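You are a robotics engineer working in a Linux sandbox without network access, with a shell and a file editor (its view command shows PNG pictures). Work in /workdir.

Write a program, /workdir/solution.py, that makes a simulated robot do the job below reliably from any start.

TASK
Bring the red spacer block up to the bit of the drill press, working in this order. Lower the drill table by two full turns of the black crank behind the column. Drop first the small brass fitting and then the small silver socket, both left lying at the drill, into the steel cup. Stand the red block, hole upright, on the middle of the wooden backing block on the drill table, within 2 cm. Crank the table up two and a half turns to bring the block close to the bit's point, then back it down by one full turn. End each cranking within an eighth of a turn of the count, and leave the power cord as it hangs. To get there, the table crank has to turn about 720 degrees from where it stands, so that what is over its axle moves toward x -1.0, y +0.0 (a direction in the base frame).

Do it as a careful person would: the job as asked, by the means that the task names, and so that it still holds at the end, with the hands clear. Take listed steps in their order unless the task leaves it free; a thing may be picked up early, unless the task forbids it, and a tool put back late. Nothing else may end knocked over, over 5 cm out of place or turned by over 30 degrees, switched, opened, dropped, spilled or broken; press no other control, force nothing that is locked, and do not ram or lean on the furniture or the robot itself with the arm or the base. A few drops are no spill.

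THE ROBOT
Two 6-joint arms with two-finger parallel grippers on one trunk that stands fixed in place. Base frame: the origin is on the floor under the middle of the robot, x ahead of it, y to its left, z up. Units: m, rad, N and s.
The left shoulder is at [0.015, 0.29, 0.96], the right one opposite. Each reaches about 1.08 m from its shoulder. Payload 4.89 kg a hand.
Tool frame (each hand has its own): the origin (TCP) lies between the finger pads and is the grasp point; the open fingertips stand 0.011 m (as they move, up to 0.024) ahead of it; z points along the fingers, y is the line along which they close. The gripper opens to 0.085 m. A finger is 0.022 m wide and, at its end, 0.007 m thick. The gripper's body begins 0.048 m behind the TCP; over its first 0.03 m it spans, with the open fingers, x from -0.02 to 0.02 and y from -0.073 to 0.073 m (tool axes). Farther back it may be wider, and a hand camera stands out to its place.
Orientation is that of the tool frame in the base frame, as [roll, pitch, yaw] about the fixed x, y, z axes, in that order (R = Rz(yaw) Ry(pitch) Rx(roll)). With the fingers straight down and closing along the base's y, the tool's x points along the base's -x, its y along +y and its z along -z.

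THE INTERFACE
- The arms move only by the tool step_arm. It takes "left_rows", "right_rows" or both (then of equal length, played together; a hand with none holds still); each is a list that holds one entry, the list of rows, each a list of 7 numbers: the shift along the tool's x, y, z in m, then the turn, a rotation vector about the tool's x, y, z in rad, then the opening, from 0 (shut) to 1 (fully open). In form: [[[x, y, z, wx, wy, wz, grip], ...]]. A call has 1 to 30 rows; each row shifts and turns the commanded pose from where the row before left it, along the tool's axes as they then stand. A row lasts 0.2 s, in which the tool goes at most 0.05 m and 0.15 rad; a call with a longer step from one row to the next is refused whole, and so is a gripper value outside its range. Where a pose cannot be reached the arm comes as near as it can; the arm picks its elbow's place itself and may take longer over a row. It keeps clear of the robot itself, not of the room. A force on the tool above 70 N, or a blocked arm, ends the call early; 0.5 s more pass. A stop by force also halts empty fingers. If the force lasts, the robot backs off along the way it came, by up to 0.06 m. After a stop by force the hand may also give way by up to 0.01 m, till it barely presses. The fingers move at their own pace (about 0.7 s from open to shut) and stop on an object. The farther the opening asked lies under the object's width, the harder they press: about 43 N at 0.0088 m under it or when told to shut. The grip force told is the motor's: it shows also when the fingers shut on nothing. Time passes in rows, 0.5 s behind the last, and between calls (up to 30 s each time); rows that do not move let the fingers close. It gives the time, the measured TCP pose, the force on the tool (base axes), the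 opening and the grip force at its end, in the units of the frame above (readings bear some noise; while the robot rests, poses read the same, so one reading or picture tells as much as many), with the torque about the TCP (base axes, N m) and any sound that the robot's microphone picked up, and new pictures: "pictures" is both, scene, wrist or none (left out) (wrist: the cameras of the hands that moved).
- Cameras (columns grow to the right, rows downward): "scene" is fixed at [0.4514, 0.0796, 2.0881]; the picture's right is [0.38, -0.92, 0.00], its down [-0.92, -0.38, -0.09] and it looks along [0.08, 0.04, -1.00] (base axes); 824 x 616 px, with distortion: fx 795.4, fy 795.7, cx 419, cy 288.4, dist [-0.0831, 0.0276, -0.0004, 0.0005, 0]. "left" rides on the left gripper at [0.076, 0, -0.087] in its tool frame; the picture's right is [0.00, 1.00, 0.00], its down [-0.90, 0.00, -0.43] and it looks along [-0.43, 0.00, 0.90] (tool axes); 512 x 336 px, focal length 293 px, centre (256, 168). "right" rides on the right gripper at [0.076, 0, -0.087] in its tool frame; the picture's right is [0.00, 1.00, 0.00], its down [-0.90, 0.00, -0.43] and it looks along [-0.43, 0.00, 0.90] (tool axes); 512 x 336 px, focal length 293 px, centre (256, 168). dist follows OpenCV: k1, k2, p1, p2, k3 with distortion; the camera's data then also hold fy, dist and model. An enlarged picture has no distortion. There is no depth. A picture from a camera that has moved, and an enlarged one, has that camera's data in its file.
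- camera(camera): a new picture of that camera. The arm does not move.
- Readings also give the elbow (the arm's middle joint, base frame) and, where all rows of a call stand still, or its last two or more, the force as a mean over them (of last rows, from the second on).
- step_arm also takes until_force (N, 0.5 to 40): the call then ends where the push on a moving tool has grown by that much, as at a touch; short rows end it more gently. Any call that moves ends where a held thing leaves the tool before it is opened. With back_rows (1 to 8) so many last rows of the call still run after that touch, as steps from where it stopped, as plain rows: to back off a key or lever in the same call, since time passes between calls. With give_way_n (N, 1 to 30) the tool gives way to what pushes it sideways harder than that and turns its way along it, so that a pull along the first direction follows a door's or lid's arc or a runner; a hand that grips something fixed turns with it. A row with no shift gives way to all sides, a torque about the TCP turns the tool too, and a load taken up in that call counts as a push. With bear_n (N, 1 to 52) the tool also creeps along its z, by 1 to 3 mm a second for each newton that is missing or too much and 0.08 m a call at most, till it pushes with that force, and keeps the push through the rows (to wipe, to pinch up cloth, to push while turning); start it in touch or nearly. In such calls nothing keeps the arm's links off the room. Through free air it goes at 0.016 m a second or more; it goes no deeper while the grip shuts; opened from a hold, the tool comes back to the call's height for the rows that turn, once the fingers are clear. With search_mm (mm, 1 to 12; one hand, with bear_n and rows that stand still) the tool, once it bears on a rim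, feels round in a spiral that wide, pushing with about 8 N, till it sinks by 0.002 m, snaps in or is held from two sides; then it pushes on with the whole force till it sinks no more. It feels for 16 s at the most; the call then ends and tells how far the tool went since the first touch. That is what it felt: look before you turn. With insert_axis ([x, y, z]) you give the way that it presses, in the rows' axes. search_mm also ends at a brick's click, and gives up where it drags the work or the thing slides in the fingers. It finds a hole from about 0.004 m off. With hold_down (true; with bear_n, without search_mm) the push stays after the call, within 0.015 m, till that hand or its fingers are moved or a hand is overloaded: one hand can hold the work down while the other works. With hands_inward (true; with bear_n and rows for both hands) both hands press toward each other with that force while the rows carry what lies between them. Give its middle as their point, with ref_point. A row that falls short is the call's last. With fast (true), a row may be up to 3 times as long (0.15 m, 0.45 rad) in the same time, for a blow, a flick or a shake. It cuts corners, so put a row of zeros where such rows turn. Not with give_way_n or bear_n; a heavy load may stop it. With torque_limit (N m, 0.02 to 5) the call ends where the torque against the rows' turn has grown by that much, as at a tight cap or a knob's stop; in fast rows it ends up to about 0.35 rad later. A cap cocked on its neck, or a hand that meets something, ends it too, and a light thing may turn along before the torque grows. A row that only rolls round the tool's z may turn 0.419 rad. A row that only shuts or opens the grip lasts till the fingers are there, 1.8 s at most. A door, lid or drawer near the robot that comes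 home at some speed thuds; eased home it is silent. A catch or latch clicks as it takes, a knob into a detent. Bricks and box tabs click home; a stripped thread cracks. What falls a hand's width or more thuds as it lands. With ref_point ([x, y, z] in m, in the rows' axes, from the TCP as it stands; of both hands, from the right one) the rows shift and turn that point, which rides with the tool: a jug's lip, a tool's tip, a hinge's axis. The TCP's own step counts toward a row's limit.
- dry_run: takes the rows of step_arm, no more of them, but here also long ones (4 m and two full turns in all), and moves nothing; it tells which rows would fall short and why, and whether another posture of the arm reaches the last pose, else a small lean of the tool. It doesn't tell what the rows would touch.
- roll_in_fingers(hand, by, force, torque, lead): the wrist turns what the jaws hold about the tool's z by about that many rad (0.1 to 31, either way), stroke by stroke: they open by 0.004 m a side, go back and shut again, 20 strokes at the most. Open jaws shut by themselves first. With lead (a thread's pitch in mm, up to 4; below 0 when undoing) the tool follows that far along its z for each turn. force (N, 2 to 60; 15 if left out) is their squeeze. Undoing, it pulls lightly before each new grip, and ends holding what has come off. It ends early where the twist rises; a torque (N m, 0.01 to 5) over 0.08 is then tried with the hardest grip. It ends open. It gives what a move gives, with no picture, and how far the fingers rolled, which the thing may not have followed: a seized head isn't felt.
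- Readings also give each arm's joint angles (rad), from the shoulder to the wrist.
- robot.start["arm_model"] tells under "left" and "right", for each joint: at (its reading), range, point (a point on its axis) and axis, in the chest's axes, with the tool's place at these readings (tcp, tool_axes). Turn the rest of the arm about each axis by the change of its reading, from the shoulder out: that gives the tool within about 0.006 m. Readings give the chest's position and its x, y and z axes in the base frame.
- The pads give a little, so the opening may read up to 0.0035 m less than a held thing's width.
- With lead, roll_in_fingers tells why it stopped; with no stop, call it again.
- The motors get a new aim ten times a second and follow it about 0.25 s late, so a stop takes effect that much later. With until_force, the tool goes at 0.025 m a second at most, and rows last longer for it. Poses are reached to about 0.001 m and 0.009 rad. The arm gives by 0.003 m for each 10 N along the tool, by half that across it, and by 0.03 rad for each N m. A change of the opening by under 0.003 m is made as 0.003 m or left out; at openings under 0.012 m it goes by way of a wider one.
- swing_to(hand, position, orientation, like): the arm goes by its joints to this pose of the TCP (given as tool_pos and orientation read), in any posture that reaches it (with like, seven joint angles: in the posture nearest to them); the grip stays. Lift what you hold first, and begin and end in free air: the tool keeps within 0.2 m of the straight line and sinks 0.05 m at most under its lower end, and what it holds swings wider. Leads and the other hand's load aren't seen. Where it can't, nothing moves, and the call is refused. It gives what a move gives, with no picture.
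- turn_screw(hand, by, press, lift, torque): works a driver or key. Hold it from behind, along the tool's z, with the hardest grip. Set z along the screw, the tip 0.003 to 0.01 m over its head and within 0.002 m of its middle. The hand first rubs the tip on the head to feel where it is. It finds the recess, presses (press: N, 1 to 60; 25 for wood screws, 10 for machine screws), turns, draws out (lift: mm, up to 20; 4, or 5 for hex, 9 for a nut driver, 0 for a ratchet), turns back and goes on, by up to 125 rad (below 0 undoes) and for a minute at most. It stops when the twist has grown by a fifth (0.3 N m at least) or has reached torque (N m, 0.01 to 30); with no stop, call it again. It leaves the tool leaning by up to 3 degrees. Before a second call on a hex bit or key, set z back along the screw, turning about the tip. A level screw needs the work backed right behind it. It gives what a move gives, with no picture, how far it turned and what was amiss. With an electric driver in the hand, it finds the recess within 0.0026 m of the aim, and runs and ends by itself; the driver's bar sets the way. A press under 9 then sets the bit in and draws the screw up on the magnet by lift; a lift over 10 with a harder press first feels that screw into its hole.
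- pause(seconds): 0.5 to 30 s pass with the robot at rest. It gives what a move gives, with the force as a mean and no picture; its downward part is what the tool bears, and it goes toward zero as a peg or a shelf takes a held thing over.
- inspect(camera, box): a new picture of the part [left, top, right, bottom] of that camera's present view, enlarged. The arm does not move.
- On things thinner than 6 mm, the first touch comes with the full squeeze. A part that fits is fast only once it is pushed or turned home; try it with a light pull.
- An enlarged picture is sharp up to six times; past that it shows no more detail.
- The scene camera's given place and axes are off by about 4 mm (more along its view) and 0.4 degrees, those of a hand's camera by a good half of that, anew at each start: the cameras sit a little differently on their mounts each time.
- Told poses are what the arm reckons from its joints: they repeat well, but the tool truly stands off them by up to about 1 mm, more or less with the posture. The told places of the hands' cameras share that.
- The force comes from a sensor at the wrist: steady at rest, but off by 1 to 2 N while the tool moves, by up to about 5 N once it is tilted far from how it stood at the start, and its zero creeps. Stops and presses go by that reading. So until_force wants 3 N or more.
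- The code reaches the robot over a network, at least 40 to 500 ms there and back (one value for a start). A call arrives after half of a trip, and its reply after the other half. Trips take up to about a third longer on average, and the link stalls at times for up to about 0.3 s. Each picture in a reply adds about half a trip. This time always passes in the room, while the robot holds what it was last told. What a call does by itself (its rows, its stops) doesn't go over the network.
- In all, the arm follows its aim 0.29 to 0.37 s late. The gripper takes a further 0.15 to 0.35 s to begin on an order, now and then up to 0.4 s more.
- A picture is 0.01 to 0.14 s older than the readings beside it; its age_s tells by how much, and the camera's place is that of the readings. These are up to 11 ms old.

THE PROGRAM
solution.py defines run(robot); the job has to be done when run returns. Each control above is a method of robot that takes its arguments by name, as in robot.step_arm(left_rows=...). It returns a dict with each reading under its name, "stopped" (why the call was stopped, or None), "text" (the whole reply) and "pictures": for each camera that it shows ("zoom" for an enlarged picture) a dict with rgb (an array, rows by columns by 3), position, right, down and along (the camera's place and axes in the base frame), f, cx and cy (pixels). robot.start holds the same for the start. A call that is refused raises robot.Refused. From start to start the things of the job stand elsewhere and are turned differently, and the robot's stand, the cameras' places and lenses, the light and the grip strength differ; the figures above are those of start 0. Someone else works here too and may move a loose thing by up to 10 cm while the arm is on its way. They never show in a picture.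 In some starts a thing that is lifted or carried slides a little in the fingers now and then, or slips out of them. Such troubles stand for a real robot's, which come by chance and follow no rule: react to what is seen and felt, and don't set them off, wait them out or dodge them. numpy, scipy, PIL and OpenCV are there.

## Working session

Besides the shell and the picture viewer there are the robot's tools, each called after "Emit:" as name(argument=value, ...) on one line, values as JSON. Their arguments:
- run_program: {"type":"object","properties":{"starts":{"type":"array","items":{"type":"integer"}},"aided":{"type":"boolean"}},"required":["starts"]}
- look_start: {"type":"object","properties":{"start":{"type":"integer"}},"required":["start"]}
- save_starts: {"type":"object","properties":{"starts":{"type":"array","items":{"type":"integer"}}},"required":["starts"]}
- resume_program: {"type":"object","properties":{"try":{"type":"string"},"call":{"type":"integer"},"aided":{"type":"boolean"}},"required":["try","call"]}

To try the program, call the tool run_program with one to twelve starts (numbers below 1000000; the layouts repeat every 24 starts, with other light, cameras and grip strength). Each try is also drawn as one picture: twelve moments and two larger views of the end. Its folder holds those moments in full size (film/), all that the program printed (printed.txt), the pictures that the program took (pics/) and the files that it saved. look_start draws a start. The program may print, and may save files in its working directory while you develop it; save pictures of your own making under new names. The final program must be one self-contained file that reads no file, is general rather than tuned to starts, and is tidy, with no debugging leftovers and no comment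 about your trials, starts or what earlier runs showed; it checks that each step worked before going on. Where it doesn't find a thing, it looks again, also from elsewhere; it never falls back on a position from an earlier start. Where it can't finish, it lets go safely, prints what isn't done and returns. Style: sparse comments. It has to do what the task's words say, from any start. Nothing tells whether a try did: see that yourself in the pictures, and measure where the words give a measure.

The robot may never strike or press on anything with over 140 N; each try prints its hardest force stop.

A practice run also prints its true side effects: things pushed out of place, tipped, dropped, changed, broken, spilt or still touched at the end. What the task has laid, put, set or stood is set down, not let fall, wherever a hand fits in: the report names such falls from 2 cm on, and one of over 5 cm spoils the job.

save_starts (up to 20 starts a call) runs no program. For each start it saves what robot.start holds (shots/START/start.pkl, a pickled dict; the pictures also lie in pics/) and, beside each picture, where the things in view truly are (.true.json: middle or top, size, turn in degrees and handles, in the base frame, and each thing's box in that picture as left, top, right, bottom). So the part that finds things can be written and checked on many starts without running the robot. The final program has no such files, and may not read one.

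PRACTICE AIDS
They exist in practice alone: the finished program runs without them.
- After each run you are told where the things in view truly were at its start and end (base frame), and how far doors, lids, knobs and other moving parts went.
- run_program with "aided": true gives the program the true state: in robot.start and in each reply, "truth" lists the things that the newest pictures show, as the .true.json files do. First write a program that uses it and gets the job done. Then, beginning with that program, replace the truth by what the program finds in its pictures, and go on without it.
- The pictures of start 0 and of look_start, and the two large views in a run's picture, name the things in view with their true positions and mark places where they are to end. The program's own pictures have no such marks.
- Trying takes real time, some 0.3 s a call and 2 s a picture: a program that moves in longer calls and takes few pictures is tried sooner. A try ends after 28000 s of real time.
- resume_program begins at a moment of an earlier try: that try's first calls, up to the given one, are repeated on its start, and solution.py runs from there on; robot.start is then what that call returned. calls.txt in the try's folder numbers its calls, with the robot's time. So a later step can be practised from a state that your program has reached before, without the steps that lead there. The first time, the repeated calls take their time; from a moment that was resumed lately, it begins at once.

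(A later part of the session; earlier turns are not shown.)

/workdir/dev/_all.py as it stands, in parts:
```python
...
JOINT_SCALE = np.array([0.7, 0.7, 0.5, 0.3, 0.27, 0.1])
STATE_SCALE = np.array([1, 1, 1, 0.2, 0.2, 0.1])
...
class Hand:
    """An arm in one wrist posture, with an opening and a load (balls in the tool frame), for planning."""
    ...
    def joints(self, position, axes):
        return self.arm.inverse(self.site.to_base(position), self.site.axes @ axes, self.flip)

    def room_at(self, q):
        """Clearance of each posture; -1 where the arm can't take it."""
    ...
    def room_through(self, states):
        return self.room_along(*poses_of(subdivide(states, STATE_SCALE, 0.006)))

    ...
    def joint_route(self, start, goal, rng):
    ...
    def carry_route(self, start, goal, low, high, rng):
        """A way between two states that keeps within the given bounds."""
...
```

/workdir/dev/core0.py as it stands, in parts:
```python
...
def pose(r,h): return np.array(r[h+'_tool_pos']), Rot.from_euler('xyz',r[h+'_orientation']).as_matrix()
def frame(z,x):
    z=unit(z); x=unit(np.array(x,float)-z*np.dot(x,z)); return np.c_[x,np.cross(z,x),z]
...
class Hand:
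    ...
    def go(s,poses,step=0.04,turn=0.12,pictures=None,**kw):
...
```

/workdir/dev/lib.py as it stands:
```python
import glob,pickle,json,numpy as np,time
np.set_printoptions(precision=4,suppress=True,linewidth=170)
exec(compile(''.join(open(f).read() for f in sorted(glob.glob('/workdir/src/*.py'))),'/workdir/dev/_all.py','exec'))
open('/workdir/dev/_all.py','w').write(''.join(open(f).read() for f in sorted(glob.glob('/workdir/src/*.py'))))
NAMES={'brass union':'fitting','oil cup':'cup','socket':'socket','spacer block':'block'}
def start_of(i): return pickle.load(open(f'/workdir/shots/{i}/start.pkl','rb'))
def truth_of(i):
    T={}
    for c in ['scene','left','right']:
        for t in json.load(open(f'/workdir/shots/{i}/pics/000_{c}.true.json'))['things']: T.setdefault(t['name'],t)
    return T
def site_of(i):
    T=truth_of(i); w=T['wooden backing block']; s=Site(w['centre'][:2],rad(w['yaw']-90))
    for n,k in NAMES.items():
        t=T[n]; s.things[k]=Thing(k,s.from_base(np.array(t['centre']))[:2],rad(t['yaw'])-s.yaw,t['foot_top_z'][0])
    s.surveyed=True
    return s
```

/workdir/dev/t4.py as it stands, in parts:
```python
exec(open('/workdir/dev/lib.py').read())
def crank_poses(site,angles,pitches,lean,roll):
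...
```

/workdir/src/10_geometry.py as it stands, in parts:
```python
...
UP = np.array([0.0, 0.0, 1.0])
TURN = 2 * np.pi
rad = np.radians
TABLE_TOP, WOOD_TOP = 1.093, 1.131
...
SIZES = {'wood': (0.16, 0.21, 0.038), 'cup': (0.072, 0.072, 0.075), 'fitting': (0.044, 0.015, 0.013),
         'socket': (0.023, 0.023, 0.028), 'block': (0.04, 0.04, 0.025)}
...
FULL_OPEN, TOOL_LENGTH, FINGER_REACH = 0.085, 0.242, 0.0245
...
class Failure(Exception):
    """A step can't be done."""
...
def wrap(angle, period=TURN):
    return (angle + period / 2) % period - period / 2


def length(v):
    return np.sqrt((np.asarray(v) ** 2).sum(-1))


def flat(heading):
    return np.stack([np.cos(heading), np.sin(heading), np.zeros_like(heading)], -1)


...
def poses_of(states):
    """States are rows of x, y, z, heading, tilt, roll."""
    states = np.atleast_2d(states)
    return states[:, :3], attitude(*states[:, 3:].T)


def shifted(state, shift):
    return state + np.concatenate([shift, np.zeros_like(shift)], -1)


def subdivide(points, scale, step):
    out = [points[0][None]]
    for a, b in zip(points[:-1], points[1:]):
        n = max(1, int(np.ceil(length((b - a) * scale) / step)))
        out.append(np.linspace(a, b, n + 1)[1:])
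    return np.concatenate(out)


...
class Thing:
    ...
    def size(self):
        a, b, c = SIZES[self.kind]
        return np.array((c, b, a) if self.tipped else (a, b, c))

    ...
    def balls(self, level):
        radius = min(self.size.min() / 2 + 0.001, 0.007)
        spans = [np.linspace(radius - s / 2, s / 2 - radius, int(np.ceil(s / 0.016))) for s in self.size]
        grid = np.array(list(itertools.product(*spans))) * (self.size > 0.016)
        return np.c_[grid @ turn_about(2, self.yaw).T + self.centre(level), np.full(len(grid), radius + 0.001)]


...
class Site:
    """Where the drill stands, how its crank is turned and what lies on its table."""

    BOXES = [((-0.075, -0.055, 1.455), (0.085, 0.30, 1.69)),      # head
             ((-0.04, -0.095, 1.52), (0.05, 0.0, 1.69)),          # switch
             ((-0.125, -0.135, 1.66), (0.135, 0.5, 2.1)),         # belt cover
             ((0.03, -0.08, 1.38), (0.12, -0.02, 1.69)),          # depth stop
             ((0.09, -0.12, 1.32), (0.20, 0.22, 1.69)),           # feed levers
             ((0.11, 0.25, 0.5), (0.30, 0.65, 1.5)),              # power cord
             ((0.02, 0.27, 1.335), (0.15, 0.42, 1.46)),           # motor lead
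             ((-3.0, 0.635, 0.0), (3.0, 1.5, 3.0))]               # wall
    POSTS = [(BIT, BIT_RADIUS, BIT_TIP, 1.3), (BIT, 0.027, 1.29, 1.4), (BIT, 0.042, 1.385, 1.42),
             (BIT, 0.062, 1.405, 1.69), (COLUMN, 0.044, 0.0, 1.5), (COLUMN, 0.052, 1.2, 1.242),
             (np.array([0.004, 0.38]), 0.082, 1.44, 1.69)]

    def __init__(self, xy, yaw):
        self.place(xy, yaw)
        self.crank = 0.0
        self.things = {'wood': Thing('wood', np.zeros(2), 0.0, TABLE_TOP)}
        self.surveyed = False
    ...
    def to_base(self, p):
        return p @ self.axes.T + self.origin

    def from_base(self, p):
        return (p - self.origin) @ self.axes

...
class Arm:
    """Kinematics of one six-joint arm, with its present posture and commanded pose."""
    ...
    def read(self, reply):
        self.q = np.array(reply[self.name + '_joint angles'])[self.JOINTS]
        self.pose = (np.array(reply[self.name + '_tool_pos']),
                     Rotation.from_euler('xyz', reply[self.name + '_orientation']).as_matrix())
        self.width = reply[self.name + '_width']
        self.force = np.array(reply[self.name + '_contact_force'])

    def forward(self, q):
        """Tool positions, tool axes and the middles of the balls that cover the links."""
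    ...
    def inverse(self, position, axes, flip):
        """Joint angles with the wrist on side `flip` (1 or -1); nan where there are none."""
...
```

```bash
cd /workdir; sed -i 's/((-3.0, 0.635, 0.0), (3.0, 1.5, 3.0))\]  /((-3.0, 0.648, 0.0), (3.0, 1.5, 3.0))]  /' src/10_geometry.py
python3 - <<'E'
p='/workdir/src/10_geometry.py'; s=open(p).read()
s=s.replace("""             ((0.11, 0.25, 0.5), (0.30, 0.65, 1.5)),              # power cord
             ((0.02, 0.27, 1.335), (0.15, 0.42, 1.46)),           # motor lead
""","""             ((0.11, 0.25, 0.5), (0.30, 0.65, 1.5)),              # power cord
             ((0.04, 0.25, 1.2), (0.15, 0.32, 1.5)),
             ((0.0, 0.27, 1.335), (0.15, 0.42, 1.46)),            # motor lead
""")
open(p,'w').write(s)
E
cat > src/30_motion.py <<'E'


class Blocked(Exception):
    """A move ended early."""


def states_grid(headings, tilts, rolls=(0.0, np.pi)):
    angles = np.array(list(itertools.product(headings, tilts, rolls)))
    return np.c_[np.zeros((len(angles), 3)), angles]


class Mover:
    """Carries out collision-checked moves of both arms."""

    FLIPS = (1,)

    def __init__(self, robot):
        self.robot = robot
        self.arms = [Arm(name, robot.start) for name in ('left', 'right')]
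        self.rng = np.random.default_rng(0)
        self.site = None
        self.parked = {}
        self.active = None
        self.reply = robot.start

    def other(self, arm):
        return self.arms[1 - self.arms.index(arm)]

    def hand(self, arm, width=None, **options):
        """The arm as it is now, beside the other arm."""
        return Hand(self.site, arm, arm.flip, arm.width if width is None else width, other=self.other(arm), **options)

    def hands(self, width, **options):
        return [Hand(self.site, arm, flip, width, **options) for arm in self.arms for flip in self.FLIPS]

    def switch_cost(self, hand):
        return (hand.arm is not self.active) + 2 * (hand.flip != hand.arm.flip)

    def note(self, reply):
        self.reply = reply
        for arm in self.arms:
            arm.read(reply)

    def play(self, arm, positions, axes, openings=None, **options):
        """One row for each pose (base frame). Raises Blocked if the arm stops short."""
        openings = np.broadcast_to(arm.opening if openings is None else openings, len(positions))
        rows = []
        for position, turn, opening in zip(positions, axes, openings):
            at, turned = arm.aim
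            rows.append([*(position - at) @ turned, *Rotation.from_matrix(turned.T @ turn).as_rotvec(),
                         np.clip(opening / FULL_OPEN, 0, 1)])
            arm.aim = position, turn
        self.parked.pop(arm.name, None)
        for k in range(0, len(rows), 30):
            part = np.array(rows[k:k + 30])
            self.note(self.robot.step_arm(**{arm.name + '_rows': [part.tolist()]}, **options))
            arm.opening = part[-1, 6] * FULL_OPEN
            if self.reply['stopped']:
                arm.aim = arm.pose
                raise Blocked(self.reply['stopped'])
        if length(arm.pose[0] - arm.aim[0]) > 0.015:
            arm.aim = arm.pose
            raise Blocked(f'the {arm.name} arm fell short')

    def glide(self, arm, positions, axes, pace=0.012, **options):
        """Through poses of the drill's frame, at `pace` metres a row at most."""
        keys = [arm.aim, *zip(self.site.to_base(positions), self.site.axes @ axes)]
        poses = []
        for (p0, r0), (p1, r1) in zip(keys[:-1], keys[1:]):
            turn = Rotation.from_matrix(r0.T @ r1).as_rotvec()
            n = int(max(length(p1 - p0) / pace, length(turn) / min(0.14, 7 * pace))) + 1
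            poses += [(p0 + (p1 - p0) * s, r0 @ Rotation.from_rotvec(turn * s).as_matrix())
                      for s in np.arange(1, n + 1) / n]
        self.play(arm, *map(np.array, zip(*poses)), **options)

    def slide(self, arm, states, pace=0.012, **options):
        """Through states, resting for a row at each so that no corner is cut."""
        legs = [subdivide([a, b], STATE_SCALE, 0.98 * pace)[1:] for a, b in zip(states[:-1], states[1:])]
        dense = np.concatenate([part for leg in legs for part in (leg, leg[-1:])])[:-1]
        self.glide(arm, *poses_of(dense), pace=pace, **options)

    def grip(self, arm, width):
        self.play(arm, [arm.aim[0]], [arm.aim[1]], width)
        return arm.width

    def pose_of(self, arm):
        return self.site.from_base(arm.aim[0]), self.site.axes.T @ arm.aim[1]

    def travel(self, arm, goal):
        """Take the empty hand to a posture, slowly where it passes close to something."""
        hand = self.hand(arm)
        start = arm.inverse(arm.aim[0][None], arm.aim[1][None], arm.flip)[0]
        start = np.where(np.isnan(start), arm.q, start)
        route = hand.joint_route(start, goal, self.rng)
        if route is None:
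            raise Blocked(f'no free way for the {arm.name} arm')
        rows = []
        for a, b in zip(route[:-1], route[1:]):
            q = subdivide([a, b], JOINT_SCALE, 0.002)
            position, axes, links = arm.forward(q)
            room = ndimage.minimum_filter1d(hand.room_at(q[::4]), 9).repeat(4)[1:len(q)]
            turn = length(Rotation.from_matrix(axes[1:] @ axes[:-1].transpose(0, 2, 1)).as_rotvec())
            way = np.maximum(length(np.diff(position, axis=0)), length(np.diff(links, axis=0)).max(1))
            cost = np.maximum.reduce([way / np.clip(0.7 * room, 0.012, 0.04), turn / 0.125,
                                      np.abs(np.diff(q, axis=0)).max(1) / 0.2])
            spent = np.r_[0, np.cumsum(cost)]
            marks = np.linspace(0, spent[-1], int(spent[-1]) + 2)[1:]
            rows += [a + (b - a) * s for s in np.interp(marks, spent, np.linspace(0, 1, len(q)))] + [b]
        self.play(arm, *arm.forward(np.array(rows[:-1]))[:2])

    def park(self, arm):
        """Fold the arm up over its base, as far from the work as there is room."""
        if arm.name in self.parked:
            return
        wrist = 1.1 if arm.flip > 0 else 0.0
        q = np.array([(swing, -0.55, 1.65, wrist, arm.flip * np.pi / 2, np.clip(arm.q[5], -1.5, 1.5))
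                      for swing in np.arange(-0.9, 0.95, 0.15)])
        hand = self.hand(arm)
        away = length(self.site.from_base(arm.forward(q)[0])[:, :2] - (-0.25, 0.1))
        self.travel(arm, q[np.argmax(10 * np.minimum(hand.room_at(q), 0.04) + 0.5 * np.minimum(away, 0.45)
                                     - 0.03 * np.abs(q[:, 0]))])
        self.parked[arm.name] = True

    def reach(self, hand, position, axes):
        """Bring a planned hand to a pose of the drill's frame, with its opening."""
        arm = hand.arm
        self.park(self.other(arm))
        self.active = arm
        if hand.width < arm.width - 0.003:
            self.grip(arm, hand.width)
        self.travel(arm, hand.joints(position[None], axes[None])[0])
        if abs(hand.width - arm.width) > 0.003:
            self.grip(arm, hand.width)
E
cat > src/40_grasps.py <<'E'


SINK = 0.012
STAND_OFF = 0.05


@dataclass
class Pick:
    score: float
    hand: Hand
    state: np.ndarray
    entry: np.ndarray
    span: float


def ways_to_grip(thing):
    """(width between the pads, headings, cost) for each way of taking the thing."""
    along, across, _ = thing.size
    if thing.kind == 'socket' and not thing.tipped:
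        return [(along, np.arange(24) * TURN / 24, 0.0)]
    ways = []
    for span, quarter, errors, cost in ((across, 0, (0, 10, 20), 0.0), (along, np.pi / 2, (0, 7), 0.002)):
        if thing.kind == 'block':
            errors, cost = (0, 7), 0.0
        for error in errors:
            headings = thing.yaw + quarter + np.add.outer([0, np.pi], rad(sorted({-error, error}))).ravel()
            ways.append((span, headings, cost + 0.00015 * error))
    return ways


def set_on(states, thing, level):
    """Put the pads over the thing, their lowest corner just clear of what it stands on."""
    gap = 0.003 if thing.size[2] < 0.02 else 0.0045
    x, z = (g.ravel() for g in np.meshgrid(np.linspace(-0.011, 0.011, 12), FINGER_REACH - np.linspace(0, 0.037, 19)))
    sin, cos = np.sin(states[:, 4:5]), np.cos(states[:, 4:5])
    ahead, up = z * cos + x * sin, x * cos - z * sin
    rise = gap - up.min(1, keepdims=True)
    touching = up + rise < thing.size[2]
    lead = (ahead * touching).sum(1) / touching.sum(1)
    states[:, :3] = [*thing.xy, thing.foot + level] - lead[:, None] * flat(states[:, 3]) + rise * UP
    return states


def best_way_out(hand, state, distance):
    """(room, state) of the freest straight way from a state to one `distance` back or up."""
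    options = []
    for slope in sorted({state[4], rad(20), rad(45), rad(70), rad(90)}):
        back = shifted(state, distance * (np.sin(slope) * UP - np.cos(slope) * flat(state[3])))
        room = min(hand.room_through([back, state]), replace(hand, sink=0.0, skip=()).room(back)[0] + 0.002)
        options.append((min(room, 0.012) - 0.001 * abs(slope - state[4]), back))
    return max(options, key=lambda option: option[0])


def find_picks(mover, name):
    """The best pick for each arm, wrist posture, side of the camera, tilt and way of gripping."""
    thing, level = mover.site.things[name], mover.site.level
    tilts = rad([20, 25, 30, 35, 40, 45, 50, 60, 70]) if name == 'block' else rad([25, 35, 45, 55, 65, 80])
    groups = {}
    for (span, headings, cost), play in itertools.product(ways_to_grip(thing), (0.011, 0.007)):
        states = set_on(states_grid(headings, tilts), thing, level)
        for k, hand in enumerate(mover.hands(span + 2 * play, skip=(name,), sink=SINK)):
            rooms = hand.room(states)
            for state, room in zip(states[rooms > 0.002], rooms[rooms > 0.002]):
                penalty = (cost + 0.002 * abs(state[4] - rad(45)) + 0.001 * (state[5] > 0)
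                           + 0.0005 * mover.switch_cost(hand) + 0.4 * (0.011 - play))
                key = k, state[4], state[5], span
                groups.setdefault(key, []).append((min(room, 0.011) - penalty, penalty, hand, state, span))
    picks = []
    for group in sorted(groups.values(), key=lambda g: -max(c[0] for c in g))[:30]:
        found = []
        for score, penalty, hand, state, span in sorted(group, key=lambda c: -c[0])[:3]:
            room, entry = best_way_out(hand, state, STAND_OFF)
            if room > 0.002:
                found.append(Pick(min(score, room - penalty), hand, state, entry, span))
        picks += sorted(found, key=lambda pick: -pick.score)[:1]
    return sorted(picks, key=lambda pick: -pick.score)


def loaded(pick, name):
    """The pick's hand holding the thing, and the thing's middle in the tool frame."""
    site = pick.hand.site
    balls, (position, axes) = site.things[name].balls(site.level), poses_of(pick.state)
    load = np.c_[(balls[:, :3] - position[0]) @ axes[0], balls[:, 3]]
    return replace(pick.hand, width=pick.span + 0.008, load=load, sink=0.0), load[:, :3].mean(0)


def nearest_turn(headings, heading):
    return heading + wrap(headings - heading)


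def find_drop(hand, middle, grasp):
    """(score, state, entry) for letting a held part go low in the cup's mouth."""
    site = hand.site
    cup = site.things['cup']
    rim = cup.foot + site.level + cup.size[2]
    states = states_grid(grasp[3] + rad(np.arange(-120, 121, 15)), rad([30, 40, 50, 60, 70, 80]), [grasp[5]])
    states[:, :3] = [*cup.xy, rim] - poses_of(states)[1] @ middle
    states = states[~np.isnan(hand.joints(*poses_of(states))[:, 0])]
    heights = np.repeat([-0.025, -0.015, -0.005, 0.005, 0.015, 0.025], len(states))
    states = shifted(np.tile(states, (6, 1)), heights[:, None] * UP)
    if not len(states):
        return None
    rooms = hand.room(states)
    scores = (np.minimum(rooms, 0.008) + 0.002 - 0.08 * (heights + 0.025) - 0.0015 * np.abs(states[:, 3] - grasp[3])
              - 0.001 * np.abs(states[:, 4] - grasp[4]))
    for k in np.argsort(-scores)[:25]:
        entry = shifted(states[k], UP * max(0.032 - heights[k], 0.01))
        if rooms[k] > 0.003 and hand.room_through([entry, states[k]]) > max(rooms[k].clip(0, 0.008) - 0.002, 0.003):
            return scores[k], states[k], entry
    return None


def find_stand(hand, middle, grasp):
    """(score, state, entry) for standing the held block on the middle of the backing block."""
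    site = hand.site
    offsets = np.array([(0, 0, 0)] + [r * flat(a) for r in (0.004, 0.008, 0.012) for a in np.arange(8) * TURN / 8])
    states = states_grid(grasp[3] + rad(np.arange(-105, 106, 15)), [grasp[4]], [grasp[5]])
    states[:, :3] = [*site.things['wood'].xy, WOOD_TOP + site.level + SIZES['block'][2] / 2] - poses_of(states)[1] @ middle
    states = shifted(np.repeat(states, len(offsets), 0), np.tile(offsets, (len(states), 1)))
    misses = np.resize(length(offsets), len(states))
    low = replace(hand, sink=SINK)
    rooms = np.minimum(low.room(states), low.room(shifted(states, UP * 0.011)))
    scores = np.minimum(rooms, 0.01) + 0.001 - 0.5 * misses - 0.001 * np.abs(states[:, 3] - grasp[3])
    k = scores.argmax()
    return (scores[k], states[k], shifted(states[k], UP * 0.011)) if rooms[k] > 0.003 else None


def plan_carry(mover, hand, start, entry):
    """A way for a held thing that stays over the table and no higher than it must."""
    low = np.array([-0.13, -0.1, start[2], min(start[3], entry[3]) - 0.5, rad(20), start[5]])
    high = np.array([0.08, 0.1, max(start[2], entry[2]) + 0.015, max(start[3], entry[3]) + 0.5, rad(80), start[5]])
    if start[4] == entry[4]:
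        low[4] = high[4] = start[4]
    raised = np.r_[start[:2], max(start[2], entry[2]), start[3:]]
    direct = [start, raised, entry]
    if hand.room_through(direct) >= min(0.009, hand.room(np.array([start, entry])).min() - 0.001):
        return direct
    return hand.carry_route(start, entry, low, high, mover.rng)


def plan_transfer(mover, name, find_goal):
    """The pick, the way with the thing in hand, and the state in which it is let go."""
    plans = []
    for pick in find_picks(mover, name):
        if len(plans) >= 6 and pick.score < sorted(plan[0] for plan in plans)[-3] - 0.002:
            break
        hand, middle = loaded(pick, name)
        goal = find_goal(hand, middle, pick.state)
        if goal:
            plans.append((min(pick.score, goal[0]) + 0.3 * (pick.score + goal[0]), pick, hand, goal))
    for _, pick, hand, (_, state, entry) in sorted(plans, key=lambda plan: -plan[0])[:8]:
        lifted = shifted(pick.state, UP * 0.011)
        if replace(hand, sink=SINK).room_through([pick.state, lifted]) > 0.002:
            route = plan_carry(mover, hand, lifted, entry)
            if route:
                return pick, route, state
    raise Failure(f'no way to move the {name}')
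E
cat > dev/t5.py <<'E'
exec(open('/workdir/dev/lib.py').read())
import sys
class R: pass
Mover.FLIPS=eval(sys.argv[1])
def fmt(s): return '(%.3f %.3f %.3f h%.0f t%.0f %s)'%(*s[:3],*np.degrees(s[3:5]),'dn' if s[5] else 'up')
for i in eval(sys.argv[2]):
    r=R(); r.start=start_of(i); m=Mover(r); m.site=site_of(i); m.site.crank=-2*TURN; m.active=m.arms[0]
    if i==22: m.site.things['cup'].xy=np.array([0.042,-0.046])
    line=[]
    for name,g in(('fitting',find_drop),('socket',find_drop),('block',find_stand)):
        t=time.time()
        try:
            pick,route,state=plan_transfer(m,name,g); h,mid=loaded(pick,name)
            print(i,name,pick.hand.arm.name,pick.hand.flip,'w%.3f/%.3f'%(pick.span,pick.hand.width),fmt(pick.state),'sc %.4f'%pick.score,'n',len(route),'rr %.3f'%h.room_through(route),fmt(state),'room %.3f'%replace(h,sink=SINK).room(state)[0],'%.1fs'%(time.time()-t))
        except Failure as e: print(i,'FAIL',e,'%.1fs'%(time.time()-t))
        del m.site.things[name]
E
export OMP_NUM_THREADS=1 OPENBLAS_NUM_THREADS=1; (python3 dev/t5.py "(1,)" "range(12)" > dev/o1.txt 2>&1 & python3 dev/t5.py "(1,)" "range(12,24)" > dev/o2.txt 2>&1; wait); cat dev/o1.txt dev/o2.txt
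```

```text
0 fitting right 1 w0.015/0.037 (-0.010 0.000 1.127 h338 t35 up) sc 0.0102 n 4 rr 0.007 (0.043 0.076 1.191 h353 t40 up) room 0.008 1.4s
0 socket left 1 w0.023/0.045 (-0.063 -0.059 1.129 h0 t35 up) sc 0.0107 n 4 rr 0.010 (0.043 0.075 1.204 h0 t30 up) room 0.011 1.8s
0 block left 1 w0.040/0.062 (-0.134 0.029 1.091 h360 t35 up) sc 0.0107 n 3 rr 0.010 (-0.009 0.000 1.129 h360 t35 up) room 0.011 1.6s
1 fitting left 1 w0.015/0.037 (-0.006 -0.066 1.127 h7 t35 dn) sc 0.0097 n 5 rr 0.008 (0.043 0.076 1.191 h-8 t40 dn) room 0.008 2.0s
1 socket left 1 w0.023/0.045 (-0.075 0.034 1.129 h0 t35 up) sc 0.0107 n 3 rr 0.010 (0.043 0.075 1.204 h0 t30 up) room 0.011 1.6s
1 block left 1 w0.040/0.062 (-0.134 0.029 1.091 h360 t35 up) sc 0.0107 n 3 rr 0.010 (-0.009 0.000 1.129 h360 t35 up) room 0.011 1.7s
2 fitting right 1 w0.044/0.066 (-0.029 -0.003 1.129 h79 t45 dn) sc 0.0075 n 4 rr 0.005 (0.040 0.077 1.212 h-11 t40 dn) room 0.014 7.4s
2 socket left 1 w0.023/0.045 (-0.020 0.050 1.129 h0 t35 up) sc 0.0107 n 3 rr 0.010 (0.043 0.075 1.204 h0 t30 up) room 0.011 1.1s
2 block left 1 w0.040/0.062 (-0.134 0.029 1.091 h360 t35 up) sc 0.0107 n 3 rr 0.010 (-0.009 0.000 1.129 h360 t35 up) room 0.011 1.4s
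3 FAIL no way to move the fitting 0.3s
3 socket right 1 w0.023/0.045 (-0.027 -0.027 1.131 h0 t45 up) sc 0.0105 n 5 rr 0.009 (0.026 0.054 1.204 h-15 t30 up) room 0.009 1.4s
3 block left 1 w0.040/0.062 (-0.134 0.029 1.091 h360 t35 up) sc 0.0107 n 3 rr 0.010 (-0.010 -0.006 1.129 h405 t35 up) room 0.011 1.4s
4 fitting right 1 w0.015/0.037 (0.004 -0.024 1.129 h54 t45 dn) sc 0.0095 n 4 rr 0.009 (0.019 0.069 1.193 h-21 t50 dn) room 0.008 5.3s
4 socket left 1 w0.023/0.045 (-0.057 0.004 1.131 h0 t45 up) sc 0.0110 n 3 rr 0.010 (0.018 0.066 1.206 h0 t40 up) room 0.012 1.4s
4 block left 1 w0.040/0.062 (-0.134 0.029 1.091 h360 t35 up) sc 0.0107 n 3 rr 0.010 (-0.007 -0.004 1.129 h390 t35 up) room 0.011 1.6s
5 fitting right 1 w0.015/0.037 (0.071 -0.021 1.127 h91 t35 dn) sc 0.0092 n 6 rr 0.009 (0.039 0.075 1.200 h1 t30 dn) room 0.011 7.2s
5 socket right 1 w0.023/0.045 (-0.074 0.049 1.129 h0 t35 up) sc 0.0102 n 3 rr 0.010 (0.043 0.075 1.204 h0 t30 up) room 0.011 1.5s
5 block left 1 w0.040/0.062 (-0.134 0.029 1.091 h360 t35 up) sc 0.0107 n 3 rr 0.010 (-0.009 0.000 1.129 h360 t35 up) room 0.011 1.6s
6 fitting left 1 w0.015/0.037 (-0.015 -0.061 1.129 h37 t45 dn) sc 0.0100 n 4 rr 0.009 (0.011 0.053 1.193 h-8 t50 dn) room 0.008 3.7s
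6 socket left 1 w0.023/0.045 (-0.062 0.020 1.131 h0 t45 up) sc 0.0110 n 3 rr 0.008 (0.008 0.052 1.204 h0 t30 up) room 0.008 1.7s
6 block left 1 w0.040/0.062 (-0.134 0.029 1.092 h360 t40 up) sc 0.0108 n 3 rr 0.010 (-0.013 -0.016 1.130 h420 t40 up) room 0.011 2.9s
7 fitting left 1 w0.015/0.037 (-0.067 0.070 1.129 h332 t45 dn) sc 0.0100 n 3 rr 0.009 (0.030 0.071 1.192 h332 t40 dn) room 0.007 1.2s
7 socket right 1 w0.023/0.045 (-0.041 -0.035 1.132 h0 t55 up) sc 0.0102 n 5 rr 0.008 (0.028 0.065 1.203 h0 t30 up) room 0.008 1.3s
7 block left 1 w0.040/0.062 (-0.134 0.029 1.091 h360 t35 up) sc 0.0107 n 3 rr 0.010 (-0.009 0.000 1.129 h360 t35 up) room 0.011 1.3s
8 fitting left 1 w0.015/0.037 (-0.060 0.052 1.127 h49 t35 dn) sc 0.0097 n 3 rr 0.010 (0.043 0.077 1.191 h-11 t40 dn) room 0.008 4.0s
8 socket left 1 w0.023/0.045 (-0.034 -0.066 1.129 h0 t35 up) sc 0.0107 n 4 rr 0.010 (0.043 0.075 1.204 h0 t30 up) room 0.011 2.0s
8 block left 1 w0.040/0.062 (-0.134 0.029 1.091 h360 t35 up) sc 0.0107 n 3 rr 0.010 (-0.009 0.000 1.129 h360 t35 up) room 0.011 1.7s
9 fitting right 1 w0.015/0.037 (0.051 -0.018 1.127 h79 t35 dn) sc 0.0092 n 5 rr 0.009 (0.004 0.066 1.191 h4 t40 dn) room 0.008 4.5s
9 socket left 1 w0.023/0.045 (-0.036 -0.065 1.131 h0 t45 up) sc 0.0110 n 5 rr 0.010 (0.008 0.067 1.207 h0 t50 up) room 0.014 2.5s
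9 block left 1 w0.040/0.062 (-0.134 0.029 1.091 h360 t35 up) sc 0.0107 n 3 rr 0.010 (-0.004 -0.007 1.129 h420 t35 up) room 0.011 1.8s
10 fitting right 1 w0.044/0.066 (-0.040 0.017 1.127 h-31 t35 up) sc 0.0082 n 6 rr 0.009 (0.040 0.039 1.210 h-46 t30 up) room 0.009 3.1s
10 socket right 1 w0.023/0.045 (0.008 -0.049 1.129 h0 t35 up) sc 0.0102 n 5 rr 0.007 (0.043 0.036 1.204 h-45 t30 up) room 0.010 13.6s
10 block left 1 w0.040/0.062 (-0.134 0.029 1.092 h360 t40 up) sc 0.0108 n 3 rr 0.010 (-0.013 -0.010 1.130 h390 t40 up) room 0.011 5.2s
11 fitting right 1 w0.015/0.037 (0.052 -0.023 1.127 h83 t35 dn) sc 0.0092 n 6 rr 0.009 (0.039 0.077 1.200 h-7 t30 dn) room 0.011 14.8s
11 socket left 1 w0.023/0.045 (-0.056 -0.048 1.132 h0 t55 up) sc 0.0107 n 4 rr 0.008 (0.041 0.075 1.206 h0 t40 up) room 0.008 2.5s
11 block left 1 w0.040/0.062 (-0.134 0.029 1.091 h360 t35 up) sc 0.0107 n 3 rr 0.010 (-0.009 0.000 1.129 h360 t35 up) room 0.011 2.6s
12 fitting left 1 w0.015/0.037 (-0.064 -0.046 1.129 h40 t45 up) sc 0.0110 n 6 rr 0.009 (0.008 0.059 1.193 h-5 t50 up) room 0.008 1.9s
12 socket left 1 w0.023/0.045 (-0.062 0.020 1.131 h0 t45 up) sc 0.0110 n 3 rr 0.010 (0.007 0.058 1.206 h0 t40 up) room 0.010 1.4s
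12 block left 1 w0.040/0.062 (-0.134 0.029 1.092 h360 t40 up) sc 0.0108 n 3 rr 0.010 (-0.010 -0.013 1.130 h420 t40 up) room 0.011 7.7s
13 fitting right 1 w0.015/0.037 (-0.046 0.067 1.127 h6 t35 up) sc 0.0102 n 3 rr 0.009 (0.040 0.059 1.191 h-24 t40 up) room 0.008 1.5s
13 socket right 1 w0.023/0.045 (-0.031 -0.040 1.129 h0 t35 up) sc 0.0102 n 4 rr 0.010 (0.041 0.057 1.204 h-15 t30 up) room 0.010 1.7s
13 block left 1 w0.040/0.062 (-0.134 0.029 1.091 h360 t35 up) sc 0.0107 n 3 rr 0.010 (-0.008 -0.002 1.129 h375 t35 up) room 0.011 1.6s
14 fitting right 1 w0.015/0.037 (-0.060 0.085 1.129 h0 t45 up) sc 0.0105 n 3 rr 0.009 (0.026 0.049 1.192 h-30 t40 up) room 0.008 2.9s
14 socket right 1 w0.023/0.045 (-0.062 0.020 1.131 h0 t45 up) sc 0.0105 n 5 rr 0.010 (0.028 0.047 1.206 h-30 t40 up) room 0.011 1.8s
14 block left 1 w0.040/0.062 (-0.133 0.029 1.089 h360 t30 up) sc 0.0105 n 3 rr 0.009 (-0.011 -0.011 1.127 h405 t30 up) room 0.010 2.4s
15 fitting right 1 w0.044/0.066 (-0.076 0.040 1.129 h332 t45 up) sc 0.0085 n 3 rr 0.009 (0.022 0.051 1.212 h332 t40 up) room 0.009 2.4s
15 socket right 1 w0.023/0.045 (-0.069 -0.026 1.131 h0 t45 up) sc 0.0105 n 3 rr 0.010 (0.025 0.049 1.206 h-30 t40 up) room 0.014 2.3s
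15 block left 1 w0.040/0.062 (-0.134 0.029 1.092 h360 t40 up) sc 0.0108 n 3 rr 0.008 (-0.012 -0.012 1.130 h405 t40 up) room 0.009 2.9s
16 fitting left 1 w0.015/0.037 (0.053 -0.028 1.127 h74 t35 dn) sc 0.0097 n 5 rr 0.009 (0.037 0.073 1.191 h-16 t40 dn) room 0.008 3.7s
16 socket left 1 w0.023/0.045 (-0.075 -0.004 1.129 h0 t35 up) sc 0.0107 n 4 rr 0.008 (0.037 0.070 1.204 h0 t30 up) room 0.008 1.3s
16 block left 1 w0.040/0.062 (-0.134 0.029 1.091 h360 t35 up) sc 0.0107 n 3 rr 0.010 (-0.009 0.000 1.129 h360 t35 up) room 0.011 1.4s
17 fitting right 1 w0.015/0.037 (-0.034 0.003 1.127 h-63 t35 up) sc 0.0087 n 4 rr 0.009 (0.039 0.076 1.200 h-3 t30 up) room 0.011 1.9s
17 socket left 1 w0.023/0.045 (0.015 -0.036 1.126 h0 t25 up) sc 0.0103 n 7 rr 0.006 (0.046 0.075 1.202 h0 t30 up) room 0.009 1.5s
17 block left 1 w0.040/0.062 (-0.134 0.029 1.091 h360 t35 up) sc 0.0107 n 3 rr 0.010 (-0.009 0.000 1.129 h360 t35 up) room 0.011 1.6s
18 fitting left 1 w0.044/0.066 (-0.059 -0.023 1.129 h303 t45 dn) sc 0.0080 n 4 rr 0.010 (0.031 -0.057 1.212 h393 t40 dn) room 0.014 16.2s
18 socket right 1 w0.023/0.045 (-0.039 -0.082 1.126 h45 t25 up) sc 0.0098 n 3 rr 0.010 (0.037 -0.054 1.202 h45 t30 up) room 0.012 2.5s
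18 block right 1 w0.040/0.062 (-0.134 0.029 1.091 h360 t35 up) sc 0.0102 n 3 rr 0.010 (-0.006 0.006 1.129 h315 t35 up) room 0.010 6.7s
19 fitting left 1 w0.015/0.037 (-0.059 0.069 1.127 h-51 t35 dn) sc 0.0097 n 3 rr 0.007 (0.043 0.076 1.191 h-6 t40 dn) room 0.008 1.5s
19 socket right 1 w0.023/0.045 (-0.068 -0.043 1.129 h0 t35 up) sc 0.0102 n 3 rr 0.010 (0.043 0.075 1.204 h0 t30 up) room 0.011 1.6s
19 block left 1 w0.040/0.062 (-0.134 0.029 1.091 h360 t35 up) sc 0.0107 n 3 rr 0.010 (-0.009 0.000 1.129 h360 t35 up) room 0.011 1.8s
20 fitting left 1 w0.015/0.037 (0.004 0.002 1.127 h9 t35 up) sc 0.0107 n 4 rr 0.007 (0.043 0.076 1.191 h-6 t40 up) room 0.008 2.3s
20 socket left 1 w0.023/0.045 (0.019 -0.073 1.129 h0 t35 up) sc 0.0107 n 4 rr 0.010 (0.043 0.075 1.204 h0 t30 up) room 0.011 2.7s
20 block left 1 w0.040/0.062 (-0.134 0.029 1.091 h360 t35 up) sc 0.0107 n 3 rr 0.010 (-0.009 0.000 1.129 h360 t35 up) room 0.011 2.8s
21 fitting right 1 w0.015/0.037 (0.050 -0.054 1.129 h46 t45 dn) sc 0.0095 n 7 rr 0.009 (0.037 0.075 1.199 h1 t30 dn) room 0.011 18.9s
21 socket left 1 w0.023/0.045 (-0.037 0.024 1.129 h0 t35 up) sc 0.0107 n 4 rr 0.010 (0.043 0.075 1.204 h0 t30 up) room 0.011 4.6s
21 block left 1 w0.040/0.062 (-0.134 0.029 1.091 h360 t35 up) sc 0.0107 n 3 rr 0.010 (-0.009 0.000 1.129 h360 t35 up) room 0.011 3.1s
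22 fitting right 1 w0.015/0.037 (0.047 0.086 1.129 h358 t45 dn) sc 0.0065 n 4 rr 0.006 (0.035 -0.050 1.193 h388 t50 dn) room 0.008 11.4s
22 socket right 1 w0.023/0.045 (-0.073 -0.073 1.126 h45 t25 up) sc 0.0098 n 3 rr 0.010 (0.038 -0.050 1.202 h45 t30 up) room 0.012 2.5s
22 block right 1 w0.040/0.062 (-0.134 0.029 1.091 h360 t35 up) sc 0.0102 n 3 rr 0.010 (-0.006 0.010 1.129 h315 t35 up) room 0.011 13.1s
23 fitting right 1 w0.044/0.066 (-0.023 0.016 1.124 h325 t25 up) sc 0.0012 n 5 rr 0.008 (0.041 0.077 1.209 h355 t30 up) room 0.013 3.8s
23 socket right 1 w0.023/0.045 (-0.028 -0.046 1.131 h0 t45 dn) sc 0.0095 n 5 rr 0.007 (0.043 0.076 1.206 h0 t40 dn) room 0.008 3.0s
23 block right 1 w0.040/0.062 (-0.134 0.029 1.091 h360 t35 up) sc 0.0102 n 3 rr 0.010 (-0.009 0.000 1.129 h360 t35 up) room 0.011 3.2s
```

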